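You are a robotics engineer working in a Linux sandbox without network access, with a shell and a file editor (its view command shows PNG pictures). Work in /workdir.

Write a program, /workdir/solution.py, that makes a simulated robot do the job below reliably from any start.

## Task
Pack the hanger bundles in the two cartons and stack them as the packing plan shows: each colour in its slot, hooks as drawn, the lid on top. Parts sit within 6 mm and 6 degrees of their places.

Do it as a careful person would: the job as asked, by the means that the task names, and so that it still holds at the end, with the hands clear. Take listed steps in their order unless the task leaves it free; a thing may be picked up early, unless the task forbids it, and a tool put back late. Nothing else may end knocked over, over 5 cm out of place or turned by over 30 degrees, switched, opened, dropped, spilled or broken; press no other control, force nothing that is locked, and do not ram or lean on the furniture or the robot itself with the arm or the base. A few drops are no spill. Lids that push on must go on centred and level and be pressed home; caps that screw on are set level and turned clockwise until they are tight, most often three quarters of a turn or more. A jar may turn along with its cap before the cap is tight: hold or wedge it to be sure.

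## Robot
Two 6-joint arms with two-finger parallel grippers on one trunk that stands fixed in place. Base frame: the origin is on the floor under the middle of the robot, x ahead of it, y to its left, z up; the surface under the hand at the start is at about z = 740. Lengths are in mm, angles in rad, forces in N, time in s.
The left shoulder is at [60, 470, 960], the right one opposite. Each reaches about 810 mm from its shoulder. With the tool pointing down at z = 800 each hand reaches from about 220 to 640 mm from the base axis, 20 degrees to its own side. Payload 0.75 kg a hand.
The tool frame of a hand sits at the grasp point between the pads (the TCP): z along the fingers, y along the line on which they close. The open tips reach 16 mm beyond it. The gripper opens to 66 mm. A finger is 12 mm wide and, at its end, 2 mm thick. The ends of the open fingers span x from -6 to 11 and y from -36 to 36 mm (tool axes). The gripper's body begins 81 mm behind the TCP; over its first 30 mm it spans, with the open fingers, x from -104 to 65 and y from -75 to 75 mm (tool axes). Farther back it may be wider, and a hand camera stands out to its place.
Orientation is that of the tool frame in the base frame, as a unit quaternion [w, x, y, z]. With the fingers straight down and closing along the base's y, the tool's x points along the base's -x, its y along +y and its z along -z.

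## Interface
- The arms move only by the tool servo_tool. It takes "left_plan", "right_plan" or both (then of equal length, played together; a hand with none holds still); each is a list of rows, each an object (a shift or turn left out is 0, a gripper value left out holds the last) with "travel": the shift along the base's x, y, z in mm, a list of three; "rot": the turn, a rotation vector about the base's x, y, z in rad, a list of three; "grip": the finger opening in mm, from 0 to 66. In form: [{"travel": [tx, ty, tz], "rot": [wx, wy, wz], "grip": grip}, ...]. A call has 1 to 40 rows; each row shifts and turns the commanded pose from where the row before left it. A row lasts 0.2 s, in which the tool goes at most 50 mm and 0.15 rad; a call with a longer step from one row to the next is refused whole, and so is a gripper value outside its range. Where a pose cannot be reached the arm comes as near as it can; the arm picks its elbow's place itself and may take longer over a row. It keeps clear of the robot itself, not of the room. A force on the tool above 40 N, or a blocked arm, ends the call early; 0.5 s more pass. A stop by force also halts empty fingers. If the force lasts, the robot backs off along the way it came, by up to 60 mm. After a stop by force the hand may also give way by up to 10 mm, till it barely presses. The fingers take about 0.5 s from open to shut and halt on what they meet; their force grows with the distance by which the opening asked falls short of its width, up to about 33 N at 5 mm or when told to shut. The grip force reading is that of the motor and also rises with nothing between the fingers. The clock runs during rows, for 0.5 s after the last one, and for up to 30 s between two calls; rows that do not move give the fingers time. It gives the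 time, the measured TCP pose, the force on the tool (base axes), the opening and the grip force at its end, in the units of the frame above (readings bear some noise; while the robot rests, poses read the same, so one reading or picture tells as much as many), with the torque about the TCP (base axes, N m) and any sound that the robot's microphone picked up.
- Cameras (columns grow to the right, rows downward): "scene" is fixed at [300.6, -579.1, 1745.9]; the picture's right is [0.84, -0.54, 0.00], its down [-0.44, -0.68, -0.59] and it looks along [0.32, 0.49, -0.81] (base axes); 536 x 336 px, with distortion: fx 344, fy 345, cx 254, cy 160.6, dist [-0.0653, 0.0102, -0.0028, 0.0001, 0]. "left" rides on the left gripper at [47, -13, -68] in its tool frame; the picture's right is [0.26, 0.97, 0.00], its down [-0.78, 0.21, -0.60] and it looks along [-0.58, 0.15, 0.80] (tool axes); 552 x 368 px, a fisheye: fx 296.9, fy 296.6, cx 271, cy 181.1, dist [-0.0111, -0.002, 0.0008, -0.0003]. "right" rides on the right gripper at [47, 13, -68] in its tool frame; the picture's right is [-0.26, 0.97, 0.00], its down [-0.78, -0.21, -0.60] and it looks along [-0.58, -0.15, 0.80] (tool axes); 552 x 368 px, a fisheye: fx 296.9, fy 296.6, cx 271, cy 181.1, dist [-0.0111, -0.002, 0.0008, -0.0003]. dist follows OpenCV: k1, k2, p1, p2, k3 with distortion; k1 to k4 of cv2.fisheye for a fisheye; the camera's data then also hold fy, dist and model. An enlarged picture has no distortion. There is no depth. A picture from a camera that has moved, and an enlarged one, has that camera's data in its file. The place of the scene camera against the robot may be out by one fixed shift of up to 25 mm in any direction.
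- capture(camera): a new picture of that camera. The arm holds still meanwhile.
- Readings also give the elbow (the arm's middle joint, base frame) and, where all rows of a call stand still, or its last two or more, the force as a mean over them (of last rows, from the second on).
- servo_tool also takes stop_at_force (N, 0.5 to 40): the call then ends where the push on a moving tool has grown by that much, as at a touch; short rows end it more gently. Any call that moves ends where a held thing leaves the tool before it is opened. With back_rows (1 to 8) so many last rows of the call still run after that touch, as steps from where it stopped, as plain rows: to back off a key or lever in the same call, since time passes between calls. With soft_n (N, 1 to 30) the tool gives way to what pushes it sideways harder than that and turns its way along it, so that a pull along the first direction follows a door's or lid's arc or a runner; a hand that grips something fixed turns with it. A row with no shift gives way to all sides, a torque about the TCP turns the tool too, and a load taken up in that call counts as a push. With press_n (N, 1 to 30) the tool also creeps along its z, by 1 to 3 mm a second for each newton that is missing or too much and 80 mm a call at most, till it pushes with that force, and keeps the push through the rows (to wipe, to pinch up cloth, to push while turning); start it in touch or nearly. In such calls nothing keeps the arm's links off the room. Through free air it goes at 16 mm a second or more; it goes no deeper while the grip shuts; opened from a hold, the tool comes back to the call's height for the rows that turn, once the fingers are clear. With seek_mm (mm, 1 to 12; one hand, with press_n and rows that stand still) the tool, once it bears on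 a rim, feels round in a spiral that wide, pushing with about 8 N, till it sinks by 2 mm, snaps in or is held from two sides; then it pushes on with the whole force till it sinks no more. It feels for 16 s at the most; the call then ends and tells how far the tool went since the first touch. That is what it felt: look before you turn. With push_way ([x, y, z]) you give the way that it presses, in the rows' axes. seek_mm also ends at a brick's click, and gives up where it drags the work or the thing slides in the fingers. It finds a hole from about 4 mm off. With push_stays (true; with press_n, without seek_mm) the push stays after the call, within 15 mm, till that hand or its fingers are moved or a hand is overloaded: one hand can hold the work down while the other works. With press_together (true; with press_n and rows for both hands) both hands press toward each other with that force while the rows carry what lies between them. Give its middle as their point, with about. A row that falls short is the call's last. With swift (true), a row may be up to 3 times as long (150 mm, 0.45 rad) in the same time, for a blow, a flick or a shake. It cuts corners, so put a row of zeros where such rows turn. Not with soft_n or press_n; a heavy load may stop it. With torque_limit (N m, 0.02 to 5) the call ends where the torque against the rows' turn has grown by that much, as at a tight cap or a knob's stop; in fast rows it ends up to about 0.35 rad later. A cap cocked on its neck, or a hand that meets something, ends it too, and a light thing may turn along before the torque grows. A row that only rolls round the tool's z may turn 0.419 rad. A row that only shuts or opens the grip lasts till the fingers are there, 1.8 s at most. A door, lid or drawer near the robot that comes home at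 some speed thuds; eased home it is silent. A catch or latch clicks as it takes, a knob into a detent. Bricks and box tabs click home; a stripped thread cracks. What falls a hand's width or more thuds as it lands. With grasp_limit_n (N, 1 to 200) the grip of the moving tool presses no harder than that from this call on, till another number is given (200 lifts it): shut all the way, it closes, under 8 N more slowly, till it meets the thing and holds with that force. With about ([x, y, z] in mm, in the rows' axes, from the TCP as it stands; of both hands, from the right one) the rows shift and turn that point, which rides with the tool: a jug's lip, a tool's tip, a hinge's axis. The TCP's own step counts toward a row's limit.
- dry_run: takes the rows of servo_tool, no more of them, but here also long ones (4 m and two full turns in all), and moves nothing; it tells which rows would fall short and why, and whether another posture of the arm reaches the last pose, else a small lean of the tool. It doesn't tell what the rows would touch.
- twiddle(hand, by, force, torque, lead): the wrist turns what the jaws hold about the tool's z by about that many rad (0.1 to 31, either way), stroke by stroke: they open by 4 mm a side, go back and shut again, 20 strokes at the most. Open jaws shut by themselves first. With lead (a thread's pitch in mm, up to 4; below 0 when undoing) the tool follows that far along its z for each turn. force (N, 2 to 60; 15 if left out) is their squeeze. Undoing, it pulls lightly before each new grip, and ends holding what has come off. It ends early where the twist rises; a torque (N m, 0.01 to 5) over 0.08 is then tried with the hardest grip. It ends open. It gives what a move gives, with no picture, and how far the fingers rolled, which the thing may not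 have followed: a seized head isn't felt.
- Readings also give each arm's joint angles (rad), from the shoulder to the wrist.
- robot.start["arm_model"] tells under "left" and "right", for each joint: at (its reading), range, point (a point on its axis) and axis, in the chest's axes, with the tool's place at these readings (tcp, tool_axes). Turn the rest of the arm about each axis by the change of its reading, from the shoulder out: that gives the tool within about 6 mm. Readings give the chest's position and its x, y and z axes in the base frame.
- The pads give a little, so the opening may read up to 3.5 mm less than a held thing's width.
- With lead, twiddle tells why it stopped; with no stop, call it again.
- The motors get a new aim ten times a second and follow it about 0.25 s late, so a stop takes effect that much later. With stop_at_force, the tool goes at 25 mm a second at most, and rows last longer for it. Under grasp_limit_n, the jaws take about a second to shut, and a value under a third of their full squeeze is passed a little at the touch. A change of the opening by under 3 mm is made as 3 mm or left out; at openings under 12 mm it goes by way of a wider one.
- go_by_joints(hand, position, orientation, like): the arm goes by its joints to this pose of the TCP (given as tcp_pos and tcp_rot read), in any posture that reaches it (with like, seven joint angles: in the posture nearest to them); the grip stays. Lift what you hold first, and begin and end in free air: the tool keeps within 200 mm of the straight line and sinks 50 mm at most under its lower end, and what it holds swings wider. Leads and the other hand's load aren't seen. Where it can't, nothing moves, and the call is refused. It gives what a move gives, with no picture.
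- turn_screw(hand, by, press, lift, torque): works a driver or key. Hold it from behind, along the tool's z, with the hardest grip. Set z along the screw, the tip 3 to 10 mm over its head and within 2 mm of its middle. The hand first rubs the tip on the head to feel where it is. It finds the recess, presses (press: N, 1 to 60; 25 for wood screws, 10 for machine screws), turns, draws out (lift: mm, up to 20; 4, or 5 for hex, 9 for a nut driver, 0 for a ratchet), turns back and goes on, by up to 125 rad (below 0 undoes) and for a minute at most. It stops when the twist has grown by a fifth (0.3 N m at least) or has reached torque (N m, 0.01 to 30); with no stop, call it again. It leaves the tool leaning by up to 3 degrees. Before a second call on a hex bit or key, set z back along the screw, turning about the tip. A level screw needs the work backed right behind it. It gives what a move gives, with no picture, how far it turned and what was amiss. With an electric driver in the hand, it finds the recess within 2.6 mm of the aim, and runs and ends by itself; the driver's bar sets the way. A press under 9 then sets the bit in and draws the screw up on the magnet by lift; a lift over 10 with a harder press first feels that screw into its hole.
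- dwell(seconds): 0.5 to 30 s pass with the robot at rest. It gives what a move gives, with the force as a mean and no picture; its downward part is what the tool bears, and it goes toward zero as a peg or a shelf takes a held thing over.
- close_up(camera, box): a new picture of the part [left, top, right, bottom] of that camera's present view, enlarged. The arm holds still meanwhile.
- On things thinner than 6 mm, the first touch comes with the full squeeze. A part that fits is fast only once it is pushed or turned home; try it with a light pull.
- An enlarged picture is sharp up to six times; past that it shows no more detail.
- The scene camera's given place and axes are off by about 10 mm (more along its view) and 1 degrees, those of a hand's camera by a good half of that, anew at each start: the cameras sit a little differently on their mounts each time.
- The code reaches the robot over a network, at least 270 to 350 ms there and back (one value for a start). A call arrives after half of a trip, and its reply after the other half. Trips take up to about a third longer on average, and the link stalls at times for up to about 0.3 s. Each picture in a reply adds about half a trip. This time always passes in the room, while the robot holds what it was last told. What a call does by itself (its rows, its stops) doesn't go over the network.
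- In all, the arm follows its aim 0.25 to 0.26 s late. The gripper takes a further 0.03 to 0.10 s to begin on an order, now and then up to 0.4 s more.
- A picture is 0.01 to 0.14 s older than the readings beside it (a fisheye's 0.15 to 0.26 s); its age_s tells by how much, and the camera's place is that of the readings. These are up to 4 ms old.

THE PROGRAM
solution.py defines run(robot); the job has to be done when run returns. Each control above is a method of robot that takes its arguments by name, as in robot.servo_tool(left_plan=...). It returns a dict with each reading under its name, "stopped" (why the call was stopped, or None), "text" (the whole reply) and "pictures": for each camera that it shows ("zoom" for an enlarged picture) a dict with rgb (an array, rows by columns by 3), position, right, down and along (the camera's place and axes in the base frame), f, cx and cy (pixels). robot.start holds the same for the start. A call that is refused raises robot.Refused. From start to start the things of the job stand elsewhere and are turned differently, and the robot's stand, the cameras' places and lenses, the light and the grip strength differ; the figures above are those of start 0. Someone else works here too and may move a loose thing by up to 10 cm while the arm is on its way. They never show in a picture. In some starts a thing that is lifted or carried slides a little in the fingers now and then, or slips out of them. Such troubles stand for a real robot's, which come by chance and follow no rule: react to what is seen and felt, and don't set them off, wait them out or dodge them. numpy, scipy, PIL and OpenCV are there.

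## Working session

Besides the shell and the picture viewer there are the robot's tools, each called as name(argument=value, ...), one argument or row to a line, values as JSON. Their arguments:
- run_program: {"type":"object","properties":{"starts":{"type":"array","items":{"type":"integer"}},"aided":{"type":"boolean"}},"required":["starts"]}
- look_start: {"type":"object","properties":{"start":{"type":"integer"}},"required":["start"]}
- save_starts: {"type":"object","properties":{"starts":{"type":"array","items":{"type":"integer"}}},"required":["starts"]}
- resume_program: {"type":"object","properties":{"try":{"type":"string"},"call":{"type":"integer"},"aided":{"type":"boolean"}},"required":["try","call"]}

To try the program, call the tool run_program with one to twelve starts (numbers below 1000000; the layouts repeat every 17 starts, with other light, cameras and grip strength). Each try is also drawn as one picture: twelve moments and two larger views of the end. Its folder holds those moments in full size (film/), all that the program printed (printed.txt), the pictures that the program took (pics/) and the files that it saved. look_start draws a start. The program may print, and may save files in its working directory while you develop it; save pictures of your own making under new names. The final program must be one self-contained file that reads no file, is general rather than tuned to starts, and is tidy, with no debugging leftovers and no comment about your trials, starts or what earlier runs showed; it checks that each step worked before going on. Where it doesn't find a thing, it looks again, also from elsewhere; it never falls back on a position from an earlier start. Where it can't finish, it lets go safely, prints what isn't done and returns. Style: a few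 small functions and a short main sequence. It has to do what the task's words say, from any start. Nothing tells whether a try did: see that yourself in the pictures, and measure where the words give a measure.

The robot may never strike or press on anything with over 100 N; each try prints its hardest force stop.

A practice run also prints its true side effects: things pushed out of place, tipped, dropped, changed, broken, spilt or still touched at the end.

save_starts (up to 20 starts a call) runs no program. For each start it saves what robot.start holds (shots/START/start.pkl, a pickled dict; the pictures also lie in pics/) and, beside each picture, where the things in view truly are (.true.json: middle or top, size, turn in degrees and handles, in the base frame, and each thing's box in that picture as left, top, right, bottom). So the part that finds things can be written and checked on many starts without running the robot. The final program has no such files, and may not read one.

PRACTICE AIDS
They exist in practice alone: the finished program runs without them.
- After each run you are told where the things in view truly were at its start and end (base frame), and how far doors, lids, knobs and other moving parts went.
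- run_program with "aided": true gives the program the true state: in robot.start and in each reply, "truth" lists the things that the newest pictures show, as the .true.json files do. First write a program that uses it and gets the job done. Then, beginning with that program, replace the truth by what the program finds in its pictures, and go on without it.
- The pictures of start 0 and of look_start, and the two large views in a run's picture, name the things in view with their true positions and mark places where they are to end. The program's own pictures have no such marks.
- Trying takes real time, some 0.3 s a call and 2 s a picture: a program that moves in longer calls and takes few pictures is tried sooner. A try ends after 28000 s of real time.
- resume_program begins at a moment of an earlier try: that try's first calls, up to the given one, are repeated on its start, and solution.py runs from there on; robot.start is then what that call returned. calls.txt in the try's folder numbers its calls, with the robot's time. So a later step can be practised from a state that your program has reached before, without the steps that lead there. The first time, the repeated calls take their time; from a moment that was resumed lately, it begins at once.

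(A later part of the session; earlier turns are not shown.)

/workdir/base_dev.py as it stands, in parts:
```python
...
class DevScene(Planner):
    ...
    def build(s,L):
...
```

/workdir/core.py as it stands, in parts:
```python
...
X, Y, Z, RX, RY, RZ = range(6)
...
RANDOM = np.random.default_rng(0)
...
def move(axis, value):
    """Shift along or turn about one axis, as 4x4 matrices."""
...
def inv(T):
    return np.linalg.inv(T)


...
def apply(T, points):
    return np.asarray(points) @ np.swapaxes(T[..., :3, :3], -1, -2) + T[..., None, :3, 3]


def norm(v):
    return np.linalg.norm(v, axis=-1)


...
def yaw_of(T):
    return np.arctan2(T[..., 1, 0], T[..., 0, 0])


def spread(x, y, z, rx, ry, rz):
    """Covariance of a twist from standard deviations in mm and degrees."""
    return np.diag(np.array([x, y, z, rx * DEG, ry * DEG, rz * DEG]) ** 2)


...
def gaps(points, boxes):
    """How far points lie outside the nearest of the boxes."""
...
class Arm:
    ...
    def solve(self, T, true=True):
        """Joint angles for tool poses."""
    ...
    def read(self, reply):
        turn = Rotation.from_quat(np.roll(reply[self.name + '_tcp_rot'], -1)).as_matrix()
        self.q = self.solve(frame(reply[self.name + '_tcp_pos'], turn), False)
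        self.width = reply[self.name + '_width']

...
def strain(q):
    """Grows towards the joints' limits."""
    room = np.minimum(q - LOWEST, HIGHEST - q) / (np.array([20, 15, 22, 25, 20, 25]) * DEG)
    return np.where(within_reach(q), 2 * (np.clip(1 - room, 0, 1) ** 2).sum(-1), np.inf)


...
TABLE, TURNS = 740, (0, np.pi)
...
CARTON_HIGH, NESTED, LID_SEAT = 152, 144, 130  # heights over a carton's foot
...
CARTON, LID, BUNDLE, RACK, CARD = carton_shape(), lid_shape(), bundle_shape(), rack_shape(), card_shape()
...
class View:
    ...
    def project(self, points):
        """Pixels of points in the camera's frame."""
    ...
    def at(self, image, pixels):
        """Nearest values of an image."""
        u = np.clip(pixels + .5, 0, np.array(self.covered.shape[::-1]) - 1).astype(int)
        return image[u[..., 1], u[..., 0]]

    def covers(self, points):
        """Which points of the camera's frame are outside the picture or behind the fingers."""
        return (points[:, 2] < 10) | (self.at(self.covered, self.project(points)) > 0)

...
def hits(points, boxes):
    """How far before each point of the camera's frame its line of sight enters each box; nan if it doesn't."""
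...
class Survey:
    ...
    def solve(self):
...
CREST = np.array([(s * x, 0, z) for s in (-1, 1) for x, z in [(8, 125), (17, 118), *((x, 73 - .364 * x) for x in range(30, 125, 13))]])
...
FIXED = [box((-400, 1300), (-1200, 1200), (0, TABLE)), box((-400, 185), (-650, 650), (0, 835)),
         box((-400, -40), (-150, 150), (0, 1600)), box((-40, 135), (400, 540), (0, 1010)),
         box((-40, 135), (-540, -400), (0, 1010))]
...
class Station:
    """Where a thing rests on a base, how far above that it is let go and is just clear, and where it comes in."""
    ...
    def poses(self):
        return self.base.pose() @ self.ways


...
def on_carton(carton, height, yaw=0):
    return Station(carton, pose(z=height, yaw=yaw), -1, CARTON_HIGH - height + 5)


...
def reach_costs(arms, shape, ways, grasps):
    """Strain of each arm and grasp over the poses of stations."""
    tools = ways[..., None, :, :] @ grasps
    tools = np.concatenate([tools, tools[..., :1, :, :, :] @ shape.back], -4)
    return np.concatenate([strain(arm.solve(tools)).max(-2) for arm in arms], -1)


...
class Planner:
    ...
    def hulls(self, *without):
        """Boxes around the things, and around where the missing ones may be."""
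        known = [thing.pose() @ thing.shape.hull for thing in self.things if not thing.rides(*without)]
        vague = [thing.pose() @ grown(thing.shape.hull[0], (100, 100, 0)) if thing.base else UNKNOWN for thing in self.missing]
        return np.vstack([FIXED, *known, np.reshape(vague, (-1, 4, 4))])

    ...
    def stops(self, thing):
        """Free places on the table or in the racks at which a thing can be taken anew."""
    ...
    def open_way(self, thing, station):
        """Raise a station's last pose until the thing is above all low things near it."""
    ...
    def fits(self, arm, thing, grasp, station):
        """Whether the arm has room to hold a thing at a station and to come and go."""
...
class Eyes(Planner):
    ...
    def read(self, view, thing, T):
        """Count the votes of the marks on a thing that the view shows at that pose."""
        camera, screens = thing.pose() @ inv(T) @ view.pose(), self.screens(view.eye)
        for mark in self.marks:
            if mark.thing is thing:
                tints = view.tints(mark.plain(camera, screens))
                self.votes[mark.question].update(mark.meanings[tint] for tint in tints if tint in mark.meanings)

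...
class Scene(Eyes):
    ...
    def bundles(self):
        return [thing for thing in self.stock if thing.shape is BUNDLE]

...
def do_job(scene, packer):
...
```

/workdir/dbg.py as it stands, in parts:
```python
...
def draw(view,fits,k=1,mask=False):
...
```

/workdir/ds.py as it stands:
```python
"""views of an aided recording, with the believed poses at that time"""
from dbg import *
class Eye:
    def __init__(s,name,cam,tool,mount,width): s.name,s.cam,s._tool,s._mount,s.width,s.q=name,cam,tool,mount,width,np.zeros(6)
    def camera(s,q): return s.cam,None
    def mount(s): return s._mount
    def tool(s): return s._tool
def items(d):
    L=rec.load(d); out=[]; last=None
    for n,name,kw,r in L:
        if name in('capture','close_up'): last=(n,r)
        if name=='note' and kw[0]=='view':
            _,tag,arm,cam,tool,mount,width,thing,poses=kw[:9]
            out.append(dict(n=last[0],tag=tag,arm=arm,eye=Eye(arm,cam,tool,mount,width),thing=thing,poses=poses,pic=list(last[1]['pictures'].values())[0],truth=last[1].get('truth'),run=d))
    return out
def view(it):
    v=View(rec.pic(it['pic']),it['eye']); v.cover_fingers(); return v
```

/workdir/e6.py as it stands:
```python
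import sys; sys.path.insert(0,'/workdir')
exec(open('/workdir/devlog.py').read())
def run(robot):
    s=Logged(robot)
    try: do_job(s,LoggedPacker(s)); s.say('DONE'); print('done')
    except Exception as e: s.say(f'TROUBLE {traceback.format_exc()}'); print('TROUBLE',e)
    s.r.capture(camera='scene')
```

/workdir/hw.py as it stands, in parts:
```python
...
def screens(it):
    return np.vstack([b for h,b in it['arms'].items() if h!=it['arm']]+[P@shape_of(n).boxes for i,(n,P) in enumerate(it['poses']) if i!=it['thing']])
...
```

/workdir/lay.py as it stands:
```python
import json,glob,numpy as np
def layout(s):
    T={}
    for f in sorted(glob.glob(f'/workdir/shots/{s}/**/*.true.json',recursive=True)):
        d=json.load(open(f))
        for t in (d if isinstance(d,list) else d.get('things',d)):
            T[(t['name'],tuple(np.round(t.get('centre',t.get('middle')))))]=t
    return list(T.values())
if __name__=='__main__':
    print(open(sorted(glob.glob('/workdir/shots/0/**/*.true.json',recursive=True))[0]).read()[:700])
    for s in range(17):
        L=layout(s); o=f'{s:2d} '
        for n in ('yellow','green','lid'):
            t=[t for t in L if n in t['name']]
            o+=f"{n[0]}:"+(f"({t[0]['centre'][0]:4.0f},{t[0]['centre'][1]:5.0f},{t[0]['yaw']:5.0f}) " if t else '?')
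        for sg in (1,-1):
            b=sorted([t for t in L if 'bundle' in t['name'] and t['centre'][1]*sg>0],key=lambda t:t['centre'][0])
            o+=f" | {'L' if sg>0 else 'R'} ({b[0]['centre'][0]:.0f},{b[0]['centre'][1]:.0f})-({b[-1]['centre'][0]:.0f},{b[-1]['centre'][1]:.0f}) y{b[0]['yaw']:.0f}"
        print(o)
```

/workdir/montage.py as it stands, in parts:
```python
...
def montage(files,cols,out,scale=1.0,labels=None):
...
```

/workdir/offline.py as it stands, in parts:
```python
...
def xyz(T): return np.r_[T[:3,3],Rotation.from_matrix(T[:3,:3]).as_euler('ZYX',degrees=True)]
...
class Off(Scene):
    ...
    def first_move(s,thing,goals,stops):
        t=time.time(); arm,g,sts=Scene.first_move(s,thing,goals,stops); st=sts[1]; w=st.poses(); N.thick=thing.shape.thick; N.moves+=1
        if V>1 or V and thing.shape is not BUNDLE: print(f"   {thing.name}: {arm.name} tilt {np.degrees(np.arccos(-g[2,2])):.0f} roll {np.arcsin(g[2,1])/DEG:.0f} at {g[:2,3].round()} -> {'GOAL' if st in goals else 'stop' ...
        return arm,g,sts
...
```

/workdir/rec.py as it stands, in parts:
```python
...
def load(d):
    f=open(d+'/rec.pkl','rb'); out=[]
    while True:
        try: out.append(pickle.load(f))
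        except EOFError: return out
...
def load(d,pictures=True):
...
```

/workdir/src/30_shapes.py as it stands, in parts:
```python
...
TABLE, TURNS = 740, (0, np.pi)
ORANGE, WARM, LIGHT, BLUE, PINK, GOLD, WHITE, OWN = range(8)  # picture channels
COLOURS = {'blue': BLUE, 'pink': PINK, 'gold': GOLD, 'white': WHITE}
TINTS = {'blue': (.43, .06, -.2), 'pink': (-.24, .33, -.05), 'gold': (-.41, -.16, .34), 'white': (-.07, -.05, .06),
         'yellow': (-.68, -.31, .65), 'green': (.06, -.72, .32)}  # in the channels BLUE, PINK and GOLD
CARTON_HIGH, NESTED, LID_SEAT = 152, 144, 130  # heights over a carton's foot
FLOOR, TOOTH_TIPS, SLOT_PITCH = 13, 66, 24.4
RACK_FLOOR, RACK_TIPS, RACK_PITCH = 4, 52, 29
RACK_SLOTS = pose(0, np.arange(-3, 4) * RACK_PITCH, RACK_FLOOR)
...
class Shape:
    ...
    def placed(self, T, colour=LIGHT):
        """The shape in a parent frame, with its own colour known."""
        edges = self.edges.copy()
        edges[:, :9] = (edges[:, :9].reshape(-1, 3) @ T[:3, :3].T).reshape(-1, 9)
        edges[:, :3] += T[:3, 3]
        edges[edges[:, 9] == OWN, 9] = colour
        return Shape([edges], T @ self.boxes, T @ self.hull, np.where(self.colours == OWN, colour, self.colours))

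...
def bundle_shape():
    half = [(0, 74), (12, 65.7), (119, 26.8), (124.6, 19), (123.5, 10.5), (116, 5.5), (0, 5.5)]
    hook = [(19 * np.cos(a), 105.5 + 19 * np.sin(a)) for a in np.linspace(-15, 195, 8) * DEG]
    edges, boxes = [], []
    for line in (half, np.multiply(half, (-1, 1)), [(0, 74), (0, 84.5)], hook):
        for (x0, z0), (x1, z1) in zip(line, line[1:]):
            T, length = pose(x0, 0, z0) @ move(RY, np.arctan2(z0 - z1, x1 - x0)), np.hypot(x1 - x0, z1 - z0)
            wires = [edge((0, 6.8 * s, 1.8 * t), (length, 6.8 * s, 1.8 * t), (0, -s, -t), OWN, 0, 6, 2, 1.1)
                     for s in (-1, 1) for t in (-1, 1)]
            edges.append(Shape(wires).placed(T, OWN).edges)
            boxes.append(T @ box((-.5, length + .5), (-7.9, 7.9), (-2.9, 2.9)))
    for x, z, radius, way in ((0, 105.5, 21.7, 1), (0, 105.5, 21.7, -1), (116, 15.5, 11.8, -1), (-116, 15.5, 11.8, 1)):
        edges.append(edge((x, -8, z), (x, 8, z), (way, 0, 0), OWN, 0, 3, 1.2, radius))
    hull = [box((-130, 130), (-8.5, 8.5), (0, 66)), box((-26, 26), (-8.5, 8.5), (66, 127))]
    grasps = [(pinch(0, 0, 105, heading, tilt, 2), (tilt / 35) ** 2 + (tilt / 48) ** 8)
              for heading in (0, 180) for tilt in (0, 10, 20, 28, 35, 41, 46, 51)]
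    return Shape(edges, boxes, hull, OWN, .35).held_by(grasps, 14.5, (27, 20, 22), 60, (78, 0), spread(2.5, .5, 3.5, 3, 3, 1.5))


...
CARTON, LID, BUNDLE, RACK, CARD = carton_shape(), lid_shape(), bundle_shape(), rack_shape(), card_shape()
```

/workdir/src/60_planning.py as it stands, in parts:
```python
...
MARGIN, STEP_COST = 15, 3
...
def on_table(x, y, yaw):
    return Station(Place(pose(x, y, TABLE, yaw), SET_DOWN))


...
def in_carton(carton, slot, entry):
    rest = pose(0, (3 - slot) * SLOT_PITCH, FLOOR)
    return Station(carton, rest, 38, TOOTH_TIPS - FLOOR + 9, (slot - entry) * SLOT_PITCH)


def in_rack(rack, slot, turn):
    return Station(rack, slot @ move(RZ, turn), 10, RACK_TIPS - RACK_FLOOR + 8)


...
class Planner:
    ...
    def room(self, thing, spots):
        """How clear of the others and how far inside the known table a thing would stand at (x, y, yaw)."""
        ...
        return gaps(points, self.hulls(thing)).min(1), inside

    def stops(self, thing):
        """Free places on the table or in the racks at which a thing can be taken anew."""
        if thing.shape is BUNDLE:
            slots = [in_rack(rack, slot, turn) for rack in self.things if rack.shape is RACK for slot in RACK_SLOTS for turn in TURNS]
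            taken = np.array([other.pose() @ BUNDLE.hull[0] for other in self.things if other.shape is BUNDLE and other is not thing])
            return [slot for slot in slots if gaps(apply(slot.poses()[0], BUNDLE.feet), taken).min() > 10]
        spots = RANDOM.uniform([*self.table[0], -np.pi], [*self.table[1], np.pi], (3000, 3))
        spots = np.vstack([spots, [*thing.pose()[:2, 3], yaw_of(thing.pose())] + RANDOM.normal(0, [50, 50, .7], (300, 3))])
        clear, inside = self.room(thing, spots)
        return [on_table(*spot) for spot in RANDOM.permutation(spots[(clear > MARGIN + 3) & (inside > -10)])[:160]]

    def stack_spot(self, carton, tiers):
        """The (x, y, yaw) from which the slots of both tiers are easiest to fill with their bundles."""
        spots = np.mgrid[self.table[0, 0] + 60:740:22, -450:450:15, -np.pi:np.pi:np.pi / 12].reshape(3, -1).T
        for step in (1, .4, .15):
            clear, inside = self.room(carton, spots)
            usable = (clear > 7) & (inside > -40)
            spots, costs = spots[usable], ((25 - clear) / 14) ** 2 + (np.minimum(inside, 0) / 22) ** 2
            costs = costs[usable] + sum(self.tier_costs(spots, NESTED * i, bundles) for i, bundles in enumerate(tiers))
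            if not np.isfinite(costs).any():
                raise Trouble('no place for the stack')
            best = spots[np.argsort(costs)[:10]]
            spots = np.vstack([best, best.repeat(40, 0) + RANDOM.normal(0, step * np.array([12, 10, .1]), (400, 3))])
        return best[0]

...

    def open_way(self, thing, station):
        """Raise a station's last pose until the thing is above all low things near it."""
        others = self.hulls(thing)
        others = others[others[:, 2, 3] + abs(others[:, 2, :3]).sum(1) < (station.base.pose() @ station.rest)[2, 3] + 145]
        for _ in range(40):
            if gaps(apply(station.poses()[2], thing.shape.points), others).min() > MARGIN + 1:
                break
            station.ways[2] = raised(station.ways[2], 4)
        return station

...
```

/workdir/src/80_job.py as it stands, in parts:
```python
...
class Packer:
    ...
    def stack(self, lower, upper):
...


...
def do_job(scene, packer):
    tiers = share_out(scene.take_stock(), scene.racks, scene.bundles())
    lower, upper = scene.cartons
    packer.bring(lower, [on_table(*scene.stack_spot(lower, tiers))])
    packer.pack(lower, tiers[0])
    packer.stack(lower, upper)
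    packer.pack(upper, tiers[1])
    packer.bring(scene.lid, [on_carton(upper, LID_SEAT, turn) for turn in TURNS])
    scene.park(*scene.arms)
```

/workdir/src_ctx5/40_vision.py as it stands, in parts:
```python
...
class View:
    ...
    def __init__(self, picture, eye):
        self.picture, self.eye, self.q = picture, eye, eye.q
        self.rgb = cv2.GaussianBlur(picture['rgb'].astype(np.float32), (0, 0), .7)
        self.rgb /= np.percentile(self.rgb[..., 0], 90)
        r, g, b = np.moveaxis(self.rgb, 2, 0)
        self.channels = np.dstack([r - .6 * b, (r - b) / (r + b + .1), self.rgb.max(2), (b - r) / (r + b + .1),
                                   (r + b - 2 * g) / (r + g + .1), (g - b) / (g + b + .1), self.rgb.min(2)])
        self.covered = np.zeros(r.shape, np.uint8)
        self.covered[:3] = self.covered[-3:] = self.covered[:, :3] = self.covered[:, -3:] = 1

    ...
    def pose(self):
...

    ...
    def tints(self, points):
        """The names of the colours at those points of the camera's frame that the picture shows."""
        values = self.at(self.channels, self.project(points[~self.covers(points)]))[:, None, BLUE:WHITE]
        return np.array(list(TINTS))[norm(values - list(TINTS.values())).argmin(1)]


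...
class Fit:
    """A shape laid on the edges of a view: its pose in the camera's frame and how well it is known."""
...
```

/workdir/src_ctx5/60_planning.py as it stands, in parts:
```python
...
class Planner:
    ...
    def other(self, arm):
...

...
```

View /workdir/v/a.png

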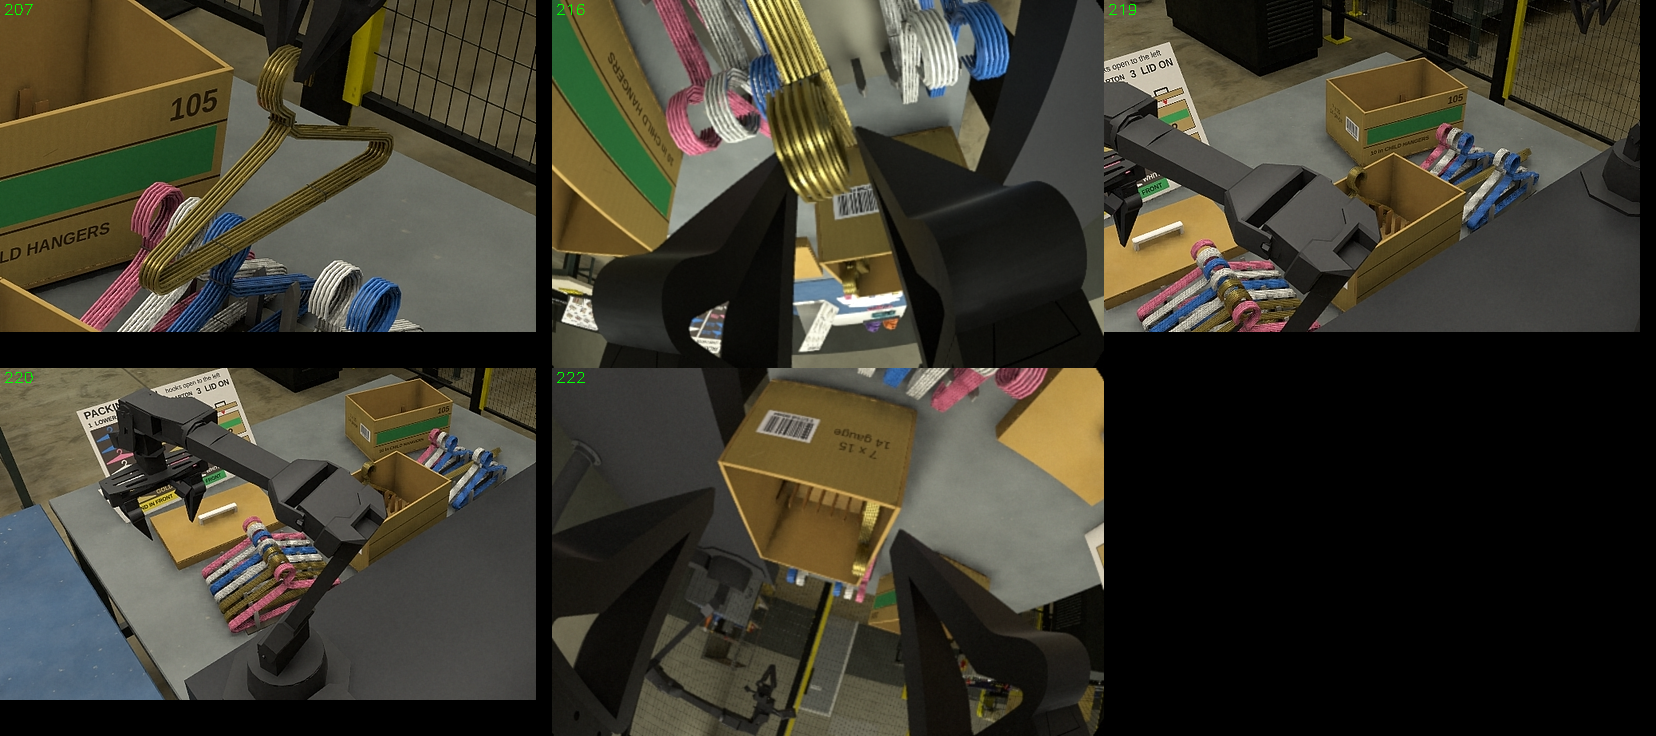

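```bash
cd /workdir && python3 - <<'E'
import re
p='src/30_shapes.py'; s=open(p).read()
s=s.replace("ORANGE, WARM, LIGHT, BLUE, PINK, GOLD, WHITE, OWN = range(8)","ORANGE, WARM, LIGHT, BLUE, PINK, YELLOW, GOLD, WHITE, OWN = range(9)").replace("# in the channels BLUE, PINK and GOLD","# in the channels BLUE, PINK and YELLOW")
open(p,'w').write(s)
p='src/40_vision.py'; s=open(p).read()
s=s.replace("(g - b) / (g + b + .1), self.rgb.min(2)])","(g - b) / (g + b + .1), 2 * g - r - b, self.rgb.min(2)])").replace("BLUE:WHITE]","BLUE:GOLD]")
open(p,'w').write(s)
E
python3 build.py e6.py; cat > t45.py <<'E'
from hw import *
R=defaultdict(list); ims=[]; lab=[]
for d in [f'runs/017_start{s}' for s in(34,35,37)]+[f'runs/016_start{s}' for s in(30,31,32,33)]:
    for it in items(d):
        if it['tag']!='after' or it['arm']=='scene' or it['thing'] is None or 'bundle' not in it['poses'][it['thing']][0]: continue
        name,P=it['poses'][it['thing']]; col=name.split()[0]; v=view(it); it['arms']={}; scr=inv(v.pose())@screens(it); o=[]
        for k,D in enumerate((np.eye(4),pose(0,24.4),pose(0,-24.4),pose(0,0,40))):
            if k in(1,2) and any(norm((Q-P@D)[:3,3])<10 for n,Q in it['poses']): o.append(np.nan); continue
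            f=Fit(v,BUNDLE.placed(np.eye(4),COLOURS[col]),inv(v.pose())@P@D,spread(2.5,1.5,1,1.5,.5,1),scr); o.append(f.share if f.count>15 else 0)
            if k==0: f0=f
        R[col].append(o+[f0.count,int(d[-2:]),it['n']])
        if len(R[col])in(2,7): ims.append(draw(v,[f0])); lab.append(f"{d[-2:]} {it['n']} {f0.share:.2f}")
for c in R:
    a=np.array(R[c]); print(c,np.sort(a[:,0]),'\n   aside',np.sort(a[:,1:3][~np.isnan(a[:,1:3])])[-5:],'high',np.sort(a[:,3])[-8:],'cnt',np.percentile(a[:,4],[0,50]),a[a[:,0].argsort()[:3],5:].tolist())
montage(ims,4,'v/a.png',.8,lab)
E
export OMP_NUM_THREADS=1; python3 t45.py
```

```text
blue [0.4  0.5  0.52 0.59 0.61 0.61 0.62 0.63 0.63 0.66 0.67 0.69 0.72 0.74 0.76 0.77 0.77 0.83 0.9 ] 
   aside [0.45 0.46 0.47 0.48 0.5 ] high [0.39 0.41 0.42 0.43 0.44 0.44 0.45 0.62] cnt [18. 72.] [[34.0, 263.0], [35.0, 245.0], [30.0, 107.0]]
pink [0.57 0.58 0.63 0.63 0.65 0.68 0.73 0.74 0.75 0.76 0.78 0.81 0.82 0.82 0.83 0.86] 
   aside [0. 0. 0. 0. 0.] high [0.38 0.39 0.39 0.4  0.42 0.45 0.5  0.53] cnt [49. 77.] [[35.0, 295.0], [34.0, 630.0], [30.0, 417.0]]
white [0.1  0.42 0.55 0.58 0.62 0.64 0.66 0.66 0.67 0.69 0.72 0.72 0.73 0.74 0.75 0.76 0.77 0.77 0.78 0.83 0.86 0.87 0.89 0.89] 
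   aside [0.42 0.43 0.49 0.56 0.85] high [0.47 0.48 0.5  0.5  0.52 0.53 0.53 0.59] cnt [23. 80.] [[37.0, 222.0], [34.0, 673.0], [30.0, 346.0]]
gold [0.   0.   0.32 0.38 0.46 0.47 0.48 0.48 0.5  0.51 0.54 0.56 0.57 0.6  0.61 0.62 0.62 0.64 0.68 0.7  0.8  0.82 0.84] 
   aside [0.31 0.35 0.38 0.46 0.75] high [0.38 0.38 0.39 0.4  0.43 0.49 0.72 0.77] cnt [13. 63.] [[35.0, 388.0], [37.0, 216.0], [31.0, 208.0]]
```

View /workdir/v/a.png

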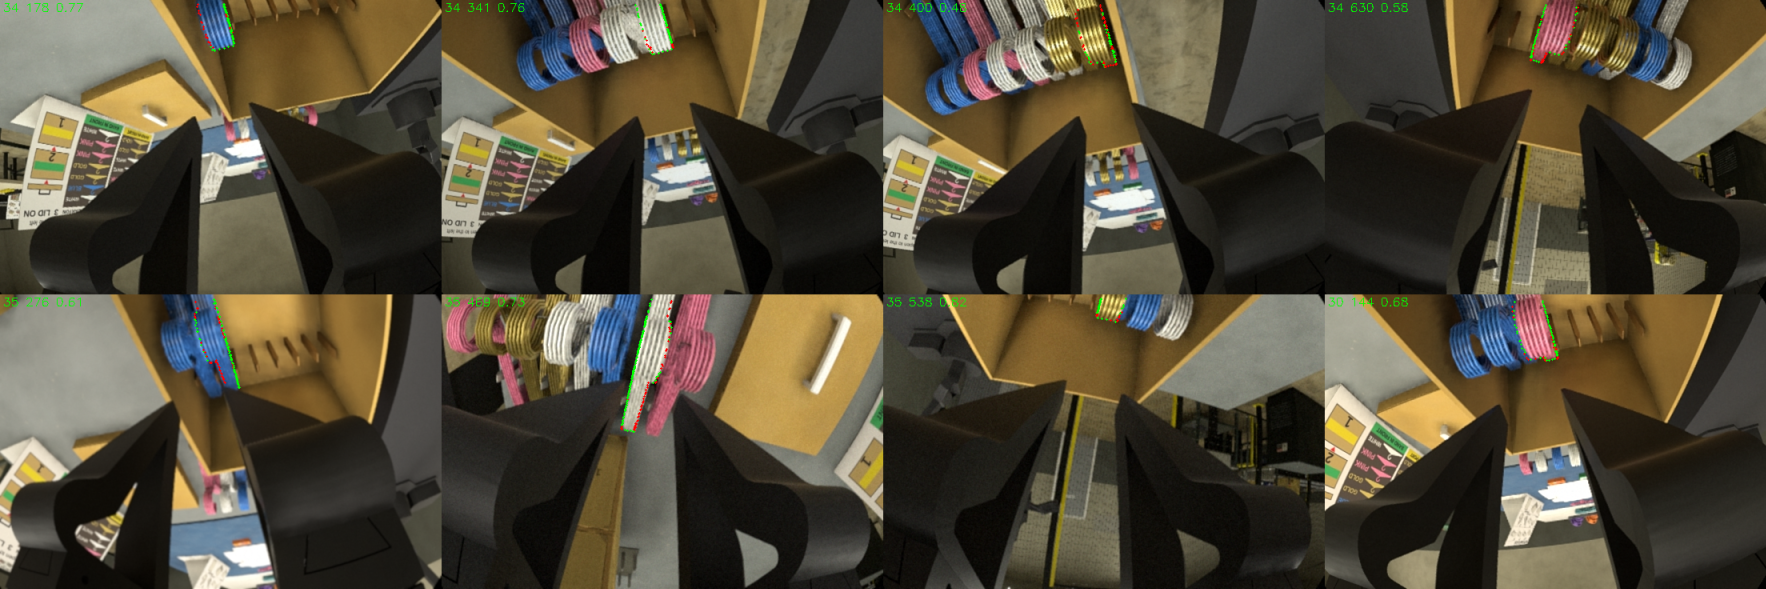

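```bash
cd /workdir; grep -l "not in the hand" runs/*/log.txt; grep -h -B3 "RECOVER.*not in the hand" runs/01[456]*/log.txt | cut -c1-200 | head -50
```

```text
runs/017_start37/log.txt
```

```bash
cd /workdir && cat > t46.py <<'E'
from hw import *
R=defaultdict(list)
for d in [f'runs/017_start{s}' for s in(34,35,37)]+[f'runs/016_start{s}' for s in(30,31,32,33)]:
    A=defaultdict(list)
    for it in items(d):
        if it['tag']!='after' or it['arm']=='scene' or it['thing'] is None or 'bundle' not in it['poses'][it['thing']][0]: continue
        name,P=it['poses'][it['thing']]; col=name.split()[0]; v=view(it); it['arms']={}; scr=inv(v.pose())@screens(it)
        for k,D in enumerate((np.eye(4),pose(0,24.4),pose(0,-24.4))):
            if k and any(norm((Q-P@D)[:3,3])<10 for n,Q in it['poses']): continue
            p=apply(inv(v.pose())@P@D,CREST); p=p[~(hits(p,scr)>2).any(0)&~v.covers(p)]
            A['empty' if k else col]+=list(v.at(v.channels,v.project(p))[:,BLUE:GOLD])
    print(d[-2:],*[f"{k} {np.percentile(A[k],[20,50,80],axis=0).T.round(2).tolist()}" for k in('gold','empty') if A[k]])
E
export OMP_NUM_THREADS=1; python3 t46.py; python3 offline.py 7 -v -v | cut -c1-170 | tail -22
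```

```text
34 gold [[-0.49, -0.44, -0.33], [-0.18, -0.16, -0.14], [0.29, 0.36, 0.41]] empty [[-0.45, -0.4, -0.37], [-0.09, -0.08, -0.07], [0.27, 0.3, 0.33]]
35 gold [[-0.45, -0.41, -0.34], [-0.17, -0.15, -0.14], [0.28, 0.33, 0.37]] empty [[-0.44, -0.4, -0.37], [-0.09, -0.08, -0.07], [0.27, 0.29, 0.32]]
37 gold [[-0.44, -0.39, -0.03], [-0.18, -0.16, -0.06], [0.04, 0.33, 0.37]] empty [[-0.46, -0.36, -0.05], [-0.09, -0.08, -0.06], [0.06, 0.27, 0.34]]
30 gold [[-0.46, -0.41, -0.34], [-0.18, -0.16, -0.13], [0.3, 0.34, 0.39]] empty [[-0.44, -0.4, -0.37], [-0.11, -0.09, -0.07], [0.28, 0.3, 0.33]]
31 gold [[-0.53, -0.47, -0.36], [-0.15, -0.13, -0.11], [0.3, 0.37, 0.44]] empty [[-0.5, -0.46, -0.42], [-0.07, -0.05, -0.04], [0.3, 0.32, 0.36]]
32 gold [[-0.48, -0.43, -0.38], [-0.15, -0.14, -0.13], [0.31, 0.35, 0.38]] empty [[-0.45, -0.41, -0.37], [-0.08, -0.07, -0.05], [0.27, 0.29, 0.33]]
33 empty [[-0.46, -0.38, -0.37], [-0.11, -0.1, -0.1], [0.28, 0.29, 0.35]]
   yellow: right tilt 32 roll 0 at [-136.   11.] -> stop [ 626. -155.  740.  -61.] aside 0 up 20,20 (0.4s)
   yellow: right tilt 32 roll 0 at [136.  11.] -> GOAL [ 630. -227.  740. -169.] aside 0 up 20,72 (0.4s)
   gold R3: right tilt 35 roll 0 at [ 5. -0.] -> GOAL [ 616. -156.  791. -169.] aside 0 up 144,120 (0.1s)
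   gold R2: right tilt 35 roll 0 at [ 5. -0.] -> GOAL [ 621. -179.  791. -169.] aside 0 up 144,120 (0.1s)
   white R5: right tilt 35 roll 0 at [ 5. -0.] -> GOAL [ 625. -203.  791. -169.] aside 0 up 144,120 (0.1s)
   white R1: right tilt 28 roll 0 at [ 4. -0.] -> GOAL [ 630. -227.  791. -169.] aside 0 up 144,120 (0.1s)
   pink R6: right tilt 28 roll 0 at [ 4. -0.] -> GOAL [ 635. -251.  791. -169.] aside 0 up 68,120 (0.3s)
   blue R4: right tilt 28 roll 0 at [ 4. -0.] -> GOAL [ 639. -275.  791. -169.] aside 0 up 68,120 (0.2s)
   blue R0: right tilt 28 roll 0 at [ 4. -0.] -> GOAL [ 644. -299.  791. -169.] aside 0 up 68,120 (0.1s)
   green: right tilt 0 roll 0 at [136.   3.] -> GOAL [ 630. -227.  883. -169.] aside 0 up 20,26 (0.4s)
   white L3: right tilt 51 roll 0 at [ 9. -0.] -> GOAL [ 644. -299.  935. -169.] aside 0 up 144,120 (0.4s)
   blue L4: left tilt 0 roll 0 at [3. 0.] -> stop [348. 163. 754. -80.] aside 0 up 144,134 (0.1s)
   blue L4: right tilt 51 roll 0 at [ 9. -0.] -> GOAL [ 639. -275.  935. -169.] aside 0 up 144,120 (0.4s)
   gold L1: left tilt 0 roll 0 at [3. 0.] -> stop [291. 153. 754. -80.] aside 0 up 144,134 (0.1s)
   gold L1: right tilt 46 roll 0 at [ 8. -0.] -> GOAL [ 635. -251.  935. -169.] aside 0 up 144,120 (0.1s)
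   gold L2: right tilt 46 roll 0 at [ 8. -0.] -> GOAL [ 630. -227.  935. -169.] aside 0 up 68,120 (0.2s)
   pink L0: right tilt 51 roll 0 at [ 9. -0.] -> GOAL [ 625. -203.  935. -169.] aside 0 up 68,120 (0.1s)
   pink L6: left tilt 0 roll 0 at [3. 0.] -> stop [319. 158. 754. -80.] aside 0 up 144,58 (0.1s)
   pink L6: right tilt 51 roll 0 at [ 9. -0.] -> GOAL [ 621. -179.  935. -169.] aside 0 up 68,120 (0.1s)
   white L5: left tilt 0 roll 0 at [3. 0.] -> stop [319. 158. 754. -80.] aside 0 up 68,58 (0.0s)
   white L5: right tilt 51 roll 0 at [ 9. -0.] -> GOAL [ 616. -156.  935. -169.] aside 0 up 68,120 (0.1s)
7 FAILED no way to move the lid
```

```bash
cd /workdir && cat > t47.py <<'E'
import sys; sys.argv=['x']
from offline import *
class R: start=pickle.load(open('shots/7/start.pkl','rb'))
s=Off(R); s.L=layout(7)
try: do_job(s,P(s))
except Trouble as e: print(e)
lid=s.lid; print(xyz(lid.pose()),[xyz(c.pose()) for c in s.cartons],[xyz(c.pose()) for c in s.racks],xyz(s.card.pose()))
goals=[on_carton(s.cartons[1],LID_SEAT,t) for t in TURNS]; st=[s.open_way(lid,x) for x in (Station(lid),*goals)]
holds=[(a,g) for a in s.arms for g in LID.grasps]; ways=np.array([x.poses() for x in st]); c=reach_costs(s.arms,LID,ways,LID.grasps); c2=reach_costs(s.arms,LID,ways,LID.squared)
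for k in range(3):
    print(k,ways[k][:,2,3],[(holds[g][0].name[0],int(g%56),round(float(c[k,g]),1),round(float(c2[k,g]),1),int(s.fits(holds[g][0],lid,holds[g][1],st[k]))) for g in np.where(c[k]<np.inf)[0]])
for i in range(5):
    try: print(len(s.stops(lid)),s.first_move(lid,goals,s.stops(lid))[2])
    except Trouble as e: print(e)
E
export OMP_NUM_THREADS=1; python3 t47.py | cut -c1-900
```

```text
no way to move the lid
[597. 217. 740. -91.   0.   0.] [array([ 629.9, -227.4,  740. , -169. ,    0. ,    0. ]), array([ 629.9, -227.4,  884. , -169. ,    0. ,    0. ])] [array([348. , 162.7, 740. , -80.4,   0. ,   0. ]), array([ 344.4, -277.4,  740. ,  -95.6,    0. ,    0. ])] [737. 237. 740. -90.   0.   0.]
0 [740. 752. 760.] [('l', 1, 0.1, inf, 1), ('l', 3, 0.0, inf, 1), ('l', 5, 0.0, inf, 1), ('l', 7, 0.4, 0.4, 1), ('l', 8, 0.0, 0.4, 1), ('l', 10, 0.0, 0.4, 1), ('l', 12, 0.8, 0.4, 1), ('l', 14, 0.3, 0.3, 1), ('l', 15, 0.0, 0.3, 1), ('l', 17, 0.0, 0.3, 1), ('l', 19, 0.7, 0.3, 1), ('l', 21, 0.4, 0.4, 1), ('l', 22, 0.0, 0.4, 1), ('l', 24, 0.0, 0.4, 1), ('l', 26, 0.1, 0.4, 1), ('l', 30, 0.1, inf, 1), ('l', 32, 0.0, inf, 1), ('l', 34, 0.0, inf, 1), ('l', 39, 0.4, inf, 1), ('l', 41, 0.1, inf, 1), ('l', 48, 1.1, inf, 1)]
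1 [1013. 1041. 1053.] [('r', 43, 1.2, inf, 1), ('r', 45, 0.8, inf, 1), ('r', 47, 0.7, inf, 1), ('r', 49, 0.0, 0.0, 1), ('r', 50, 0.0, 0.0, 1), ('r', 51, 0.0, 0.0, 1), ('r', 52, 0.0, 0.0, 1), ('r', 53, 0.2, 0.0, 1), ('r', 54, 0.0, 0.0, 1), ('r', 55, 0.8, 0.0, 1)]
2 [1013. 1041. 1053.] [('r', 15, 1.2, inf, 1), ('r', 17, 0.8, inf, 1), ('r', 19, 0.7, inf, 1), ('r', 21, 0.0, 0.0, 1), ('r', 22, 0.0, 0.0, 1), ('r', 23, 0.0, 0.0, 1), ('r', 24, 0.0, 0.0, 1), ('r', 25, 0.2, 0.0, 1), ('r', 26, 0.0, 0.0, 1), ('r', 27, 0.8, 0.0, 1)]
no way to move the lid
no way to move the lid
no way to move the lid
no way to move the lid
no way to move the lid
```

```bash
cd /workdir && python3 - <<'E'
s=open('t47.py').read()
s=s[:s.index("for k in range(3):")]+'''
print(s.table)
stops=[s.open_way(lid,x) for _ in range(5) for x in s.stops(lid)]; W=np.array([x.poses() for x in stops]); c=np.maximum(reach_costs(s.arms,LID,W,LID.grasps),reach_costs(s.arms,LID,W,LID.squared))
L=(c[:,:56]<np.inf).any(1); Rr=(c[:,56:]<np.inf).any(1); R47=(c[:,[56+21,56+49]]<np.inf).any(1); print(len(stops),L.sum(),Rr.sum(),(L&Rr).sum(),R47.sum(),(L&R47).sum())
im=np.full((600,900,3),255,np.uint8); px=lambda p:(int(450-p[1]*.7),int(700-p[0]*.7))
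for T in s.hulls()[len(FIXED):]: cv2.polylines(im,[np.array([px(p) for p in apply(T,[(-1,-1,0),(1,-1,0),(1,1,0),(-1,1,0)])])],True,(0,0,0))
for w,l,r,r4 in zip(W,L,Rr,R47): cv2.line(im,px(apply(w[0],[(-12,0,0)])[0]),px(apply(w[0],[(12,0,0)])[0]),(255*int(l),160*int(r4),255*int(r)),1)
cv2.imwrite('v/a.png',im)
'''
open('t47.py','w').write(s)
E
export OMP_NUM_THREADS=1; python3 t47.py | cut -c1-900
```

```text
no way to move the lid
[597. 217. 740. -91.   0.   0.] [array([ 629.9, -227.4,  740. , -169. ,    0. ,    0. ]), array([ 629.9, -227.4,  884. , -169. ,    0. ,    0. ])] [array([348. , 162.7, 740. , -80.4,   0. ,   0. ]), array([ 344.4, -277.4,  740. ,  -95.6,    0. ,    0. ])] [737. 237. 740. -90.   0.   0.]
[[ 220.1 -630.1]
 [ 984.8  452. ]]
231 110 66 0 12 0
```

View /workdir/v/a.png

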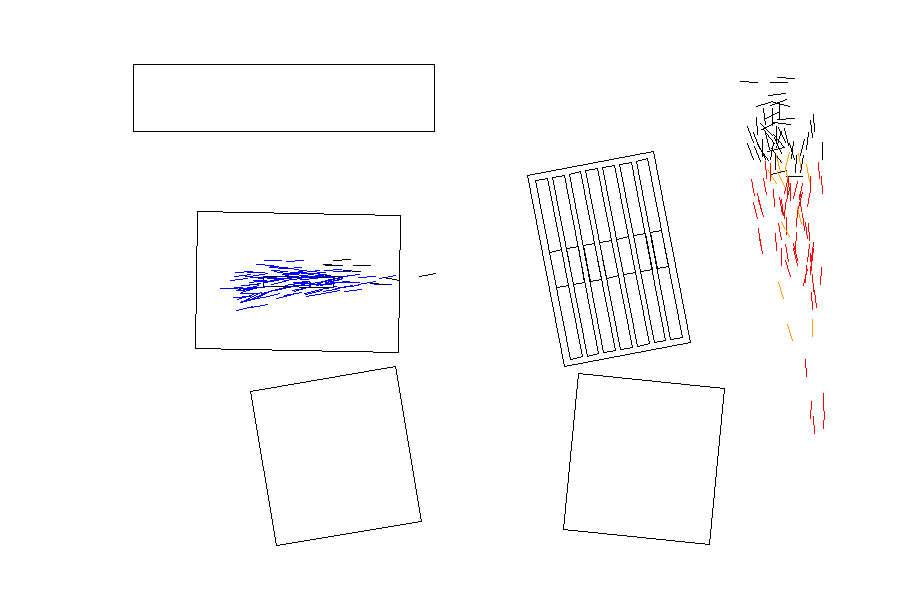

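```bash
cd /workdir && cp -r src src_ctx6 && python3 - <<'E'
def sub(p,*pairs):
    s=open(p).read()
    for a,b in pairs:
        assert s.count(a)==1,(p,a,s.count(a)); s=s.replace(a,b)
    open(p,'w').write(s)
sub('src/30_shapes.py',("spread(2.5, .5, 3.5, 3, 3, 1.5)","spread(2.5, .5, 3.5, 3, 5, 1.5)"))
sub('src/60_planning.py',
("""    return Station(carton, rest, 38, TOOTH_TIPS - FLOOR + 9, (slot - entry) * SLOT_PITCH)
""","""    return Station(carton, rest, TOOTH_TIPS - FLOOR - 15, TOOTH_TIPS - FLOOR + 9, (slot - entry) * SLOT_PITCH)
"""),
("""    return Station(rack, slot @ move(RZ, turn), 10, RACK_TIPS - RACK_FLOOR + 8)
""","""    return Station(rack, slot @ move(RZ, turn), RACK_TIPS - RACK_FLOOR - 15, RACK_TIPS - RACK_FLOOR + 9)
"""),
("""    def stops(self, thing):
        \"\"\"Free places on the table or in the racks at which a thing can be taken anew.\"\"\"
        if thing.shape is BUNDLE:
            slots = [in_rack(rack, slot, turn) for rack in self.things if rack.shape is RACK for slot in RACK_SLOTS for turn in TURNS]
            taken = np.array([other.pose() @ BUNDLE.hull[0] for other in self.things if other.shape is BUNDLE and other is not thing])
            return [slot for slot in slots if gaps(apply(slot.poses()[0], BUNDLE.feet), taken).min() > 10]
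        spots = RANDOM.uniform([*self.table[0], -np.pi], [*self.table[1], np.pi], (3000, 3))
        spots = np.vstack([spots, [*thing.pose()[:2, 3], yaw_of(thing.pose())] + RANDOM.normal(0, [50, 50, .7], (300, 3))])
        clear, inside = self.room(thing, spots)
        return [on_table(*spot) for spot in RANDOM.permutation(spots[(clear > MARGIN + 3) & (inside > -10)])[:160]]

    def stack_spot(self, carton, tiers):
        \"\"\"The (x, y, yaw) from which the slots of both tiers are easiest to fill with their bundles.\"\"\"
""","""    def stops(self, thing):
        \"\"\"Free places on the table or in the racks at which a thing can be taken anew.\"\"\"
        if thing.shape is BUNDLE:
            slots = [in_rack(rack, slot, turn) for rack in self.things if rack.shape is RACK for slot in RACK_SLOTS for turn in TURNS]
            taken = np.array([other.pose() @ BUNDLE.hull[0] for other in self.things if other.shape is BUNDLE and other is not thing])
            return [slot for slot in slots if gaps(apply(slot.poses()[0], BUNDLE.feet), taken).min() > 10]
        here = [*thing.pose()[:2, 3], yaw_of(thing.pose())]
        spots = RANDOM.uniform([*self.table[0], -np.pi], [*self.table[1], np.pi], (6000, 3))
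        spots = np.vstack([spots, RANDOM.normal(here, [50, 50, .7], (300, 3))])
        clear, inside = self.room(thing, spots)
        return [on_table(*spot) for spot in [*RANDOM.permutation(spots[(clear > MARGIN) & (inside > -10)])[:160], here]]

    def stack_spot(self, lower, upper, lid, tiers):
        \"\"\"The (x, y, yaw) at which the stack is easiest to build.\"\"\"
"""),
("clear, inside = self.room(carton, spots)\n            usable","clear, inside = self.room(lower, spots)\n            usable"),
("""            if not np.isfinite(costs).any():
""","""            costs += self.top_costs(spots, CARTON_HIGH, upper) + self.top_costs(spots, NESTED + CARTON_HIGH, lid)
            if not np.isfinite(costs).any():
"""),
("""    def open_way(self""","""    def top_costs(self, spots, height, thing):
        \"\"\"High where a thing would have to change hands on its way to the stack.\"\"\"
        tools = pose(spots[:, 0], spots[:, 1], TABLE + height, spots[:, 2])[:, None] @ np.unique(thing.shape.squared, axis=0)
        costs = [strain(arm.solve(tools)).min(1) + strain(arm.solve(thing.pose() @ thing.shape.grasps)).min() for arm in self.arms]
        return np.minimum(np.min(costs, 0), 2 * STEP_COST)

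    def open_way(self"""))
sub('src/80_job.py',("scene.stack_spot(lower, tiers)","scene.stack_spot(lower, upper, scene.lid, tiers)"))
E
python3 build.py e6.py; export OMP_NUM_THREADS=1; (python3 offline.py 0 1 2 3 4 5 6 7 8 -v > /tmp/o1.txt &  python3 offline.py 9 10 11 12 13 14 15 16 -v > /tmp/o2.txt; wait); cat /tmp/o1.txt /tmp/o2.txt | sed 's/aside.*//; s/roll/r/; s/tilt/t/; s/  */ /g' | cut -c1-110
```

```text
 yellow: left t 0 r 0 at [-136. 3.] -> GOAL [392. 54. 740. -90.] 
 green: right t 32 r 0 at [-136. 31.] -> stop [ 722. -273. 740. 96.] 
 green: right t 45 r 0 at [136. 29.] -> stop [ 755. -337. 740. 170.] 
 green: right t 45 r 0 at [ 76. -90.] -> GOAL [392. 54. 883. -90.] 
 lid: left t 27 r 17 at [3. 0.] -> GOAL [ 392. 54. 1013. -90.] 
0 ok 14s rows 1443 calls 261 moves 19
 yellow: right t 0 r 0 at [ -3. -90.] -> GOAL [349. -60. 740. -90.] 
 green: right t 18 r 0 at [ 8. 90.] -> stop [ 644. -302. 740. 105.] 
 green: right t 32 r 0 at [-11. 90.] -> GOAL [349. -60. 883. -90.] 
 lid: left t 48 r 7 at [2. 0.] -> GOAL [ 349. -60. 1013. -90.] 
1 ok 21s rows 1553 calls 275 moves 20
 yellow: left t 0 r 0 at [136. -3.] -> GOAL [303. 40. 740. 90.] 
 green: right t 45 r 0 at [136. 29.] -> stop [ 674. -236. 740. 94.] 
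 green: right t 18 r 0 at [ 8. 90.] -> GOAL [303. 40. 883. 90.] 
 lid: left t 20 r 0 at [3. 0.] -> GOAL [ 303. 40. 1013. -90.] 
2 ok 14s rows 1591 calls 249 moves 18
 yellow: left t 18 r 0 at [ -8. -90.] -> GOAL [307. 1. 740. 90.] 
 green: right t 32 r 0 at [ 11. -90.] -> GOAL [307. 1. 883. 90.] 
 lid: left t 20 r 0 at [3. 0.] -> GOAL [ 307. 1. 1013. -90.] 
3 ok 15s rows 1540 calls 237 moves 17
 yellow: left t 0 r 0 at [-136. 3.] -> GOAL [401. 54. 740. -90.] 
 green: right t 45 r 0 at [136. -29.] -> GOAL [401. 54. 883. -90.] 
 lid: left t 39 r 15 at [3. 0.] -> GOAL [ 401. 54. 1013. -90.] 
4 ok 14s rows 1333 calls 237 moves 17
 yellow: right t 0 r 0 at [ -3. -90.] -> GOAL [328. -88. 740. -89.] 
 green: right t 0 r 0 at [136. -3.] -> GOAL [328. -88. 883. -89.] 
 lid: left t 47 r 0 at [2. 0.] -> GOAL [ 328. -88. 1013. -89.] 
5 ok 18s rows 1502 calls 263 moves 19
 yellow: left t 0 r 0 at [-136. 3.] -> GOAL [404. 97. 740. -96.] 
 green: right t 45 r 0 at [-136. -29.] -> stop [ 685. -252. 740. -83.] 
 green: right t 32 r 0 at [136. 11.] -> GOAL [404. 97. 883. -96.] 
 lid: left t 27 r 17 at [3. 0.] -> GOAL [ 404. 97. 1013. -96.] 
6 ok 14s rows 1368 calls 249 moves 18
 yellow: right t 32 r 0 at [-136. -31.] -> stop [ 564. -128. 740. -76.] 
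 yellow: right t 18 r 0 at [136. 8.] -> GOAL [ 628. -228. 740. -172.] 
 green: right t 0 r 0 at [136. 3.] -> GOAL [ 628. -228. 883. -172.] 
7 FAILED no way to move the lid
 yellow: right t 18 r 0 at [ 8. -90.] -> GOAL [302. -2. 740. 90.] 
 green: right t 45 r 0 at [136. -29.] -> stop [ 626. -160. 740. -49.] 
 green: right t 32 r 0 at [ 11. -90.] -> GOAL [302. -2. 883. 90.] 
 lid: left t 20 r 0 at [3. 0.] -> GOAL [ 302. -2. 1013. -90.] 
8 ok 17s rows 1597 calls 248 moves 18
 yellow: right t 18 r 0 at [136. -8.] -> GOAL [404. -15. 740. -89.] 
 green: right t 18 r 0 at [ -8. -90.] -> GOAL [404. -15. 883. -89.] 
 lid: left t 50 r 12 at [2. 0.] -> GOAL [ 404. -15. 1013. -89.] 
9 ok 14s rows 1441 calls 264 moves 19
 yellow: left t 18 r 0 at [136. 8.] -> GOAL [335. 116. 740. -97.] 
 green: right t 32 r 0 at [136. 11.] -> GOAL [335. 116. 883. -97.] 
 lid: left t 20 r 0 at [3. 0.] -> GOAL [ 335. 116. 1013. -97.] 
10 ok 16s rows 1348 calls 237 moves 17
 yellow: left t 0 r 0 at [136. -3.] -> GOAL [351. 43. 740. 89.] 
 green: right t 32 r 0 at [136. -31.] -> stop [ 613. -234. 740. -72.] 
 green: right t 18 r 0 at [ 8. -90.] -> stop [ 651. -232. 740. -3.] 
 green: right t 0 r 0 at [-136. 3.] -> GOAL [351. 43. 883. 89.] 
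 lid: left t 20 r 0 at [3. 0.] -> GOAL [ 351. 43. 1013. -91.] 
11 ok 15s rows 1660 calls 261 moves 19
 yellow: left t 0 r 0 at [ 3. 90.] -> GOAL [326. 66. 740. -91.] 
 green: right t 32 r 0 at [136. -31.] -> GOAL [326. 66. 883. -91.] 
 lid: left t 20 r 0 at [3. 0.] -> GOAL [ 326. 66. 1013. -91.] 
12 ok 15s rows 1334 calls 237 moves 17
 yellow: right t 18 r 0 at [136. -8.] -> GOAL [379. 3. 740. -90.] 
 green: right t 32 r 0 at [-136. -11.] -> stop [ 676. -290. 740. 106.] 
 green: right t 32 r 0 at [136. -11.] -> stop [ 719. -299. 740. -177.] 
 green: right t 0 r 0 at [136. 3.] -> GOAL [379. 3. 883. -90.] 
 lid: left t 36 r 8 at [3. 0.] -> GOAL [ 379. 3. 1013. -90.] 
13 ok 16s rows 1439 calls 260 moves 19
 yellow: left t 0 r 0 at [-136. 3.] -> GOAL [366. 27. 740. -90.] 
 green: right t 32 r 0 at [78. 90.] -> GOAL [366. 27. 883. -90.] 
 lid: left t 36 r 8 at [3. 0.] -> GOAL [ 366. 27. 1013. -90.] 
14 ok 11s rows 1335 calls 237 moves 17
 yellow: right t 18 r 0 at [-136. 8.] -> GOAL [307. -3. 740. 91.] 
 green: right t 32 r 0 at [ 11. -90.] -> GOAL [307. -3. 883. 91.] 
 lid: left t 20 r 0 at [3. 0.] -> GOAL [ 307. -3. 1013. -89.] 
15 ok 16s rows 1564 calls 236 moves 17
 yellow: left t 0 r 0 at [-136. -3.] -> GOAL [354. 55. 740. -90.] 
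 green: right t 45 r 0 at [136. -29.] -> GOAL [354. 55. 883. -90.] 
 lid: left t 22 r 9 at [3. 0.] -> GOAL [ 354. 55. 1013. -90.] 
16 ok 13s rows 1333 calls 237 moves 17
```

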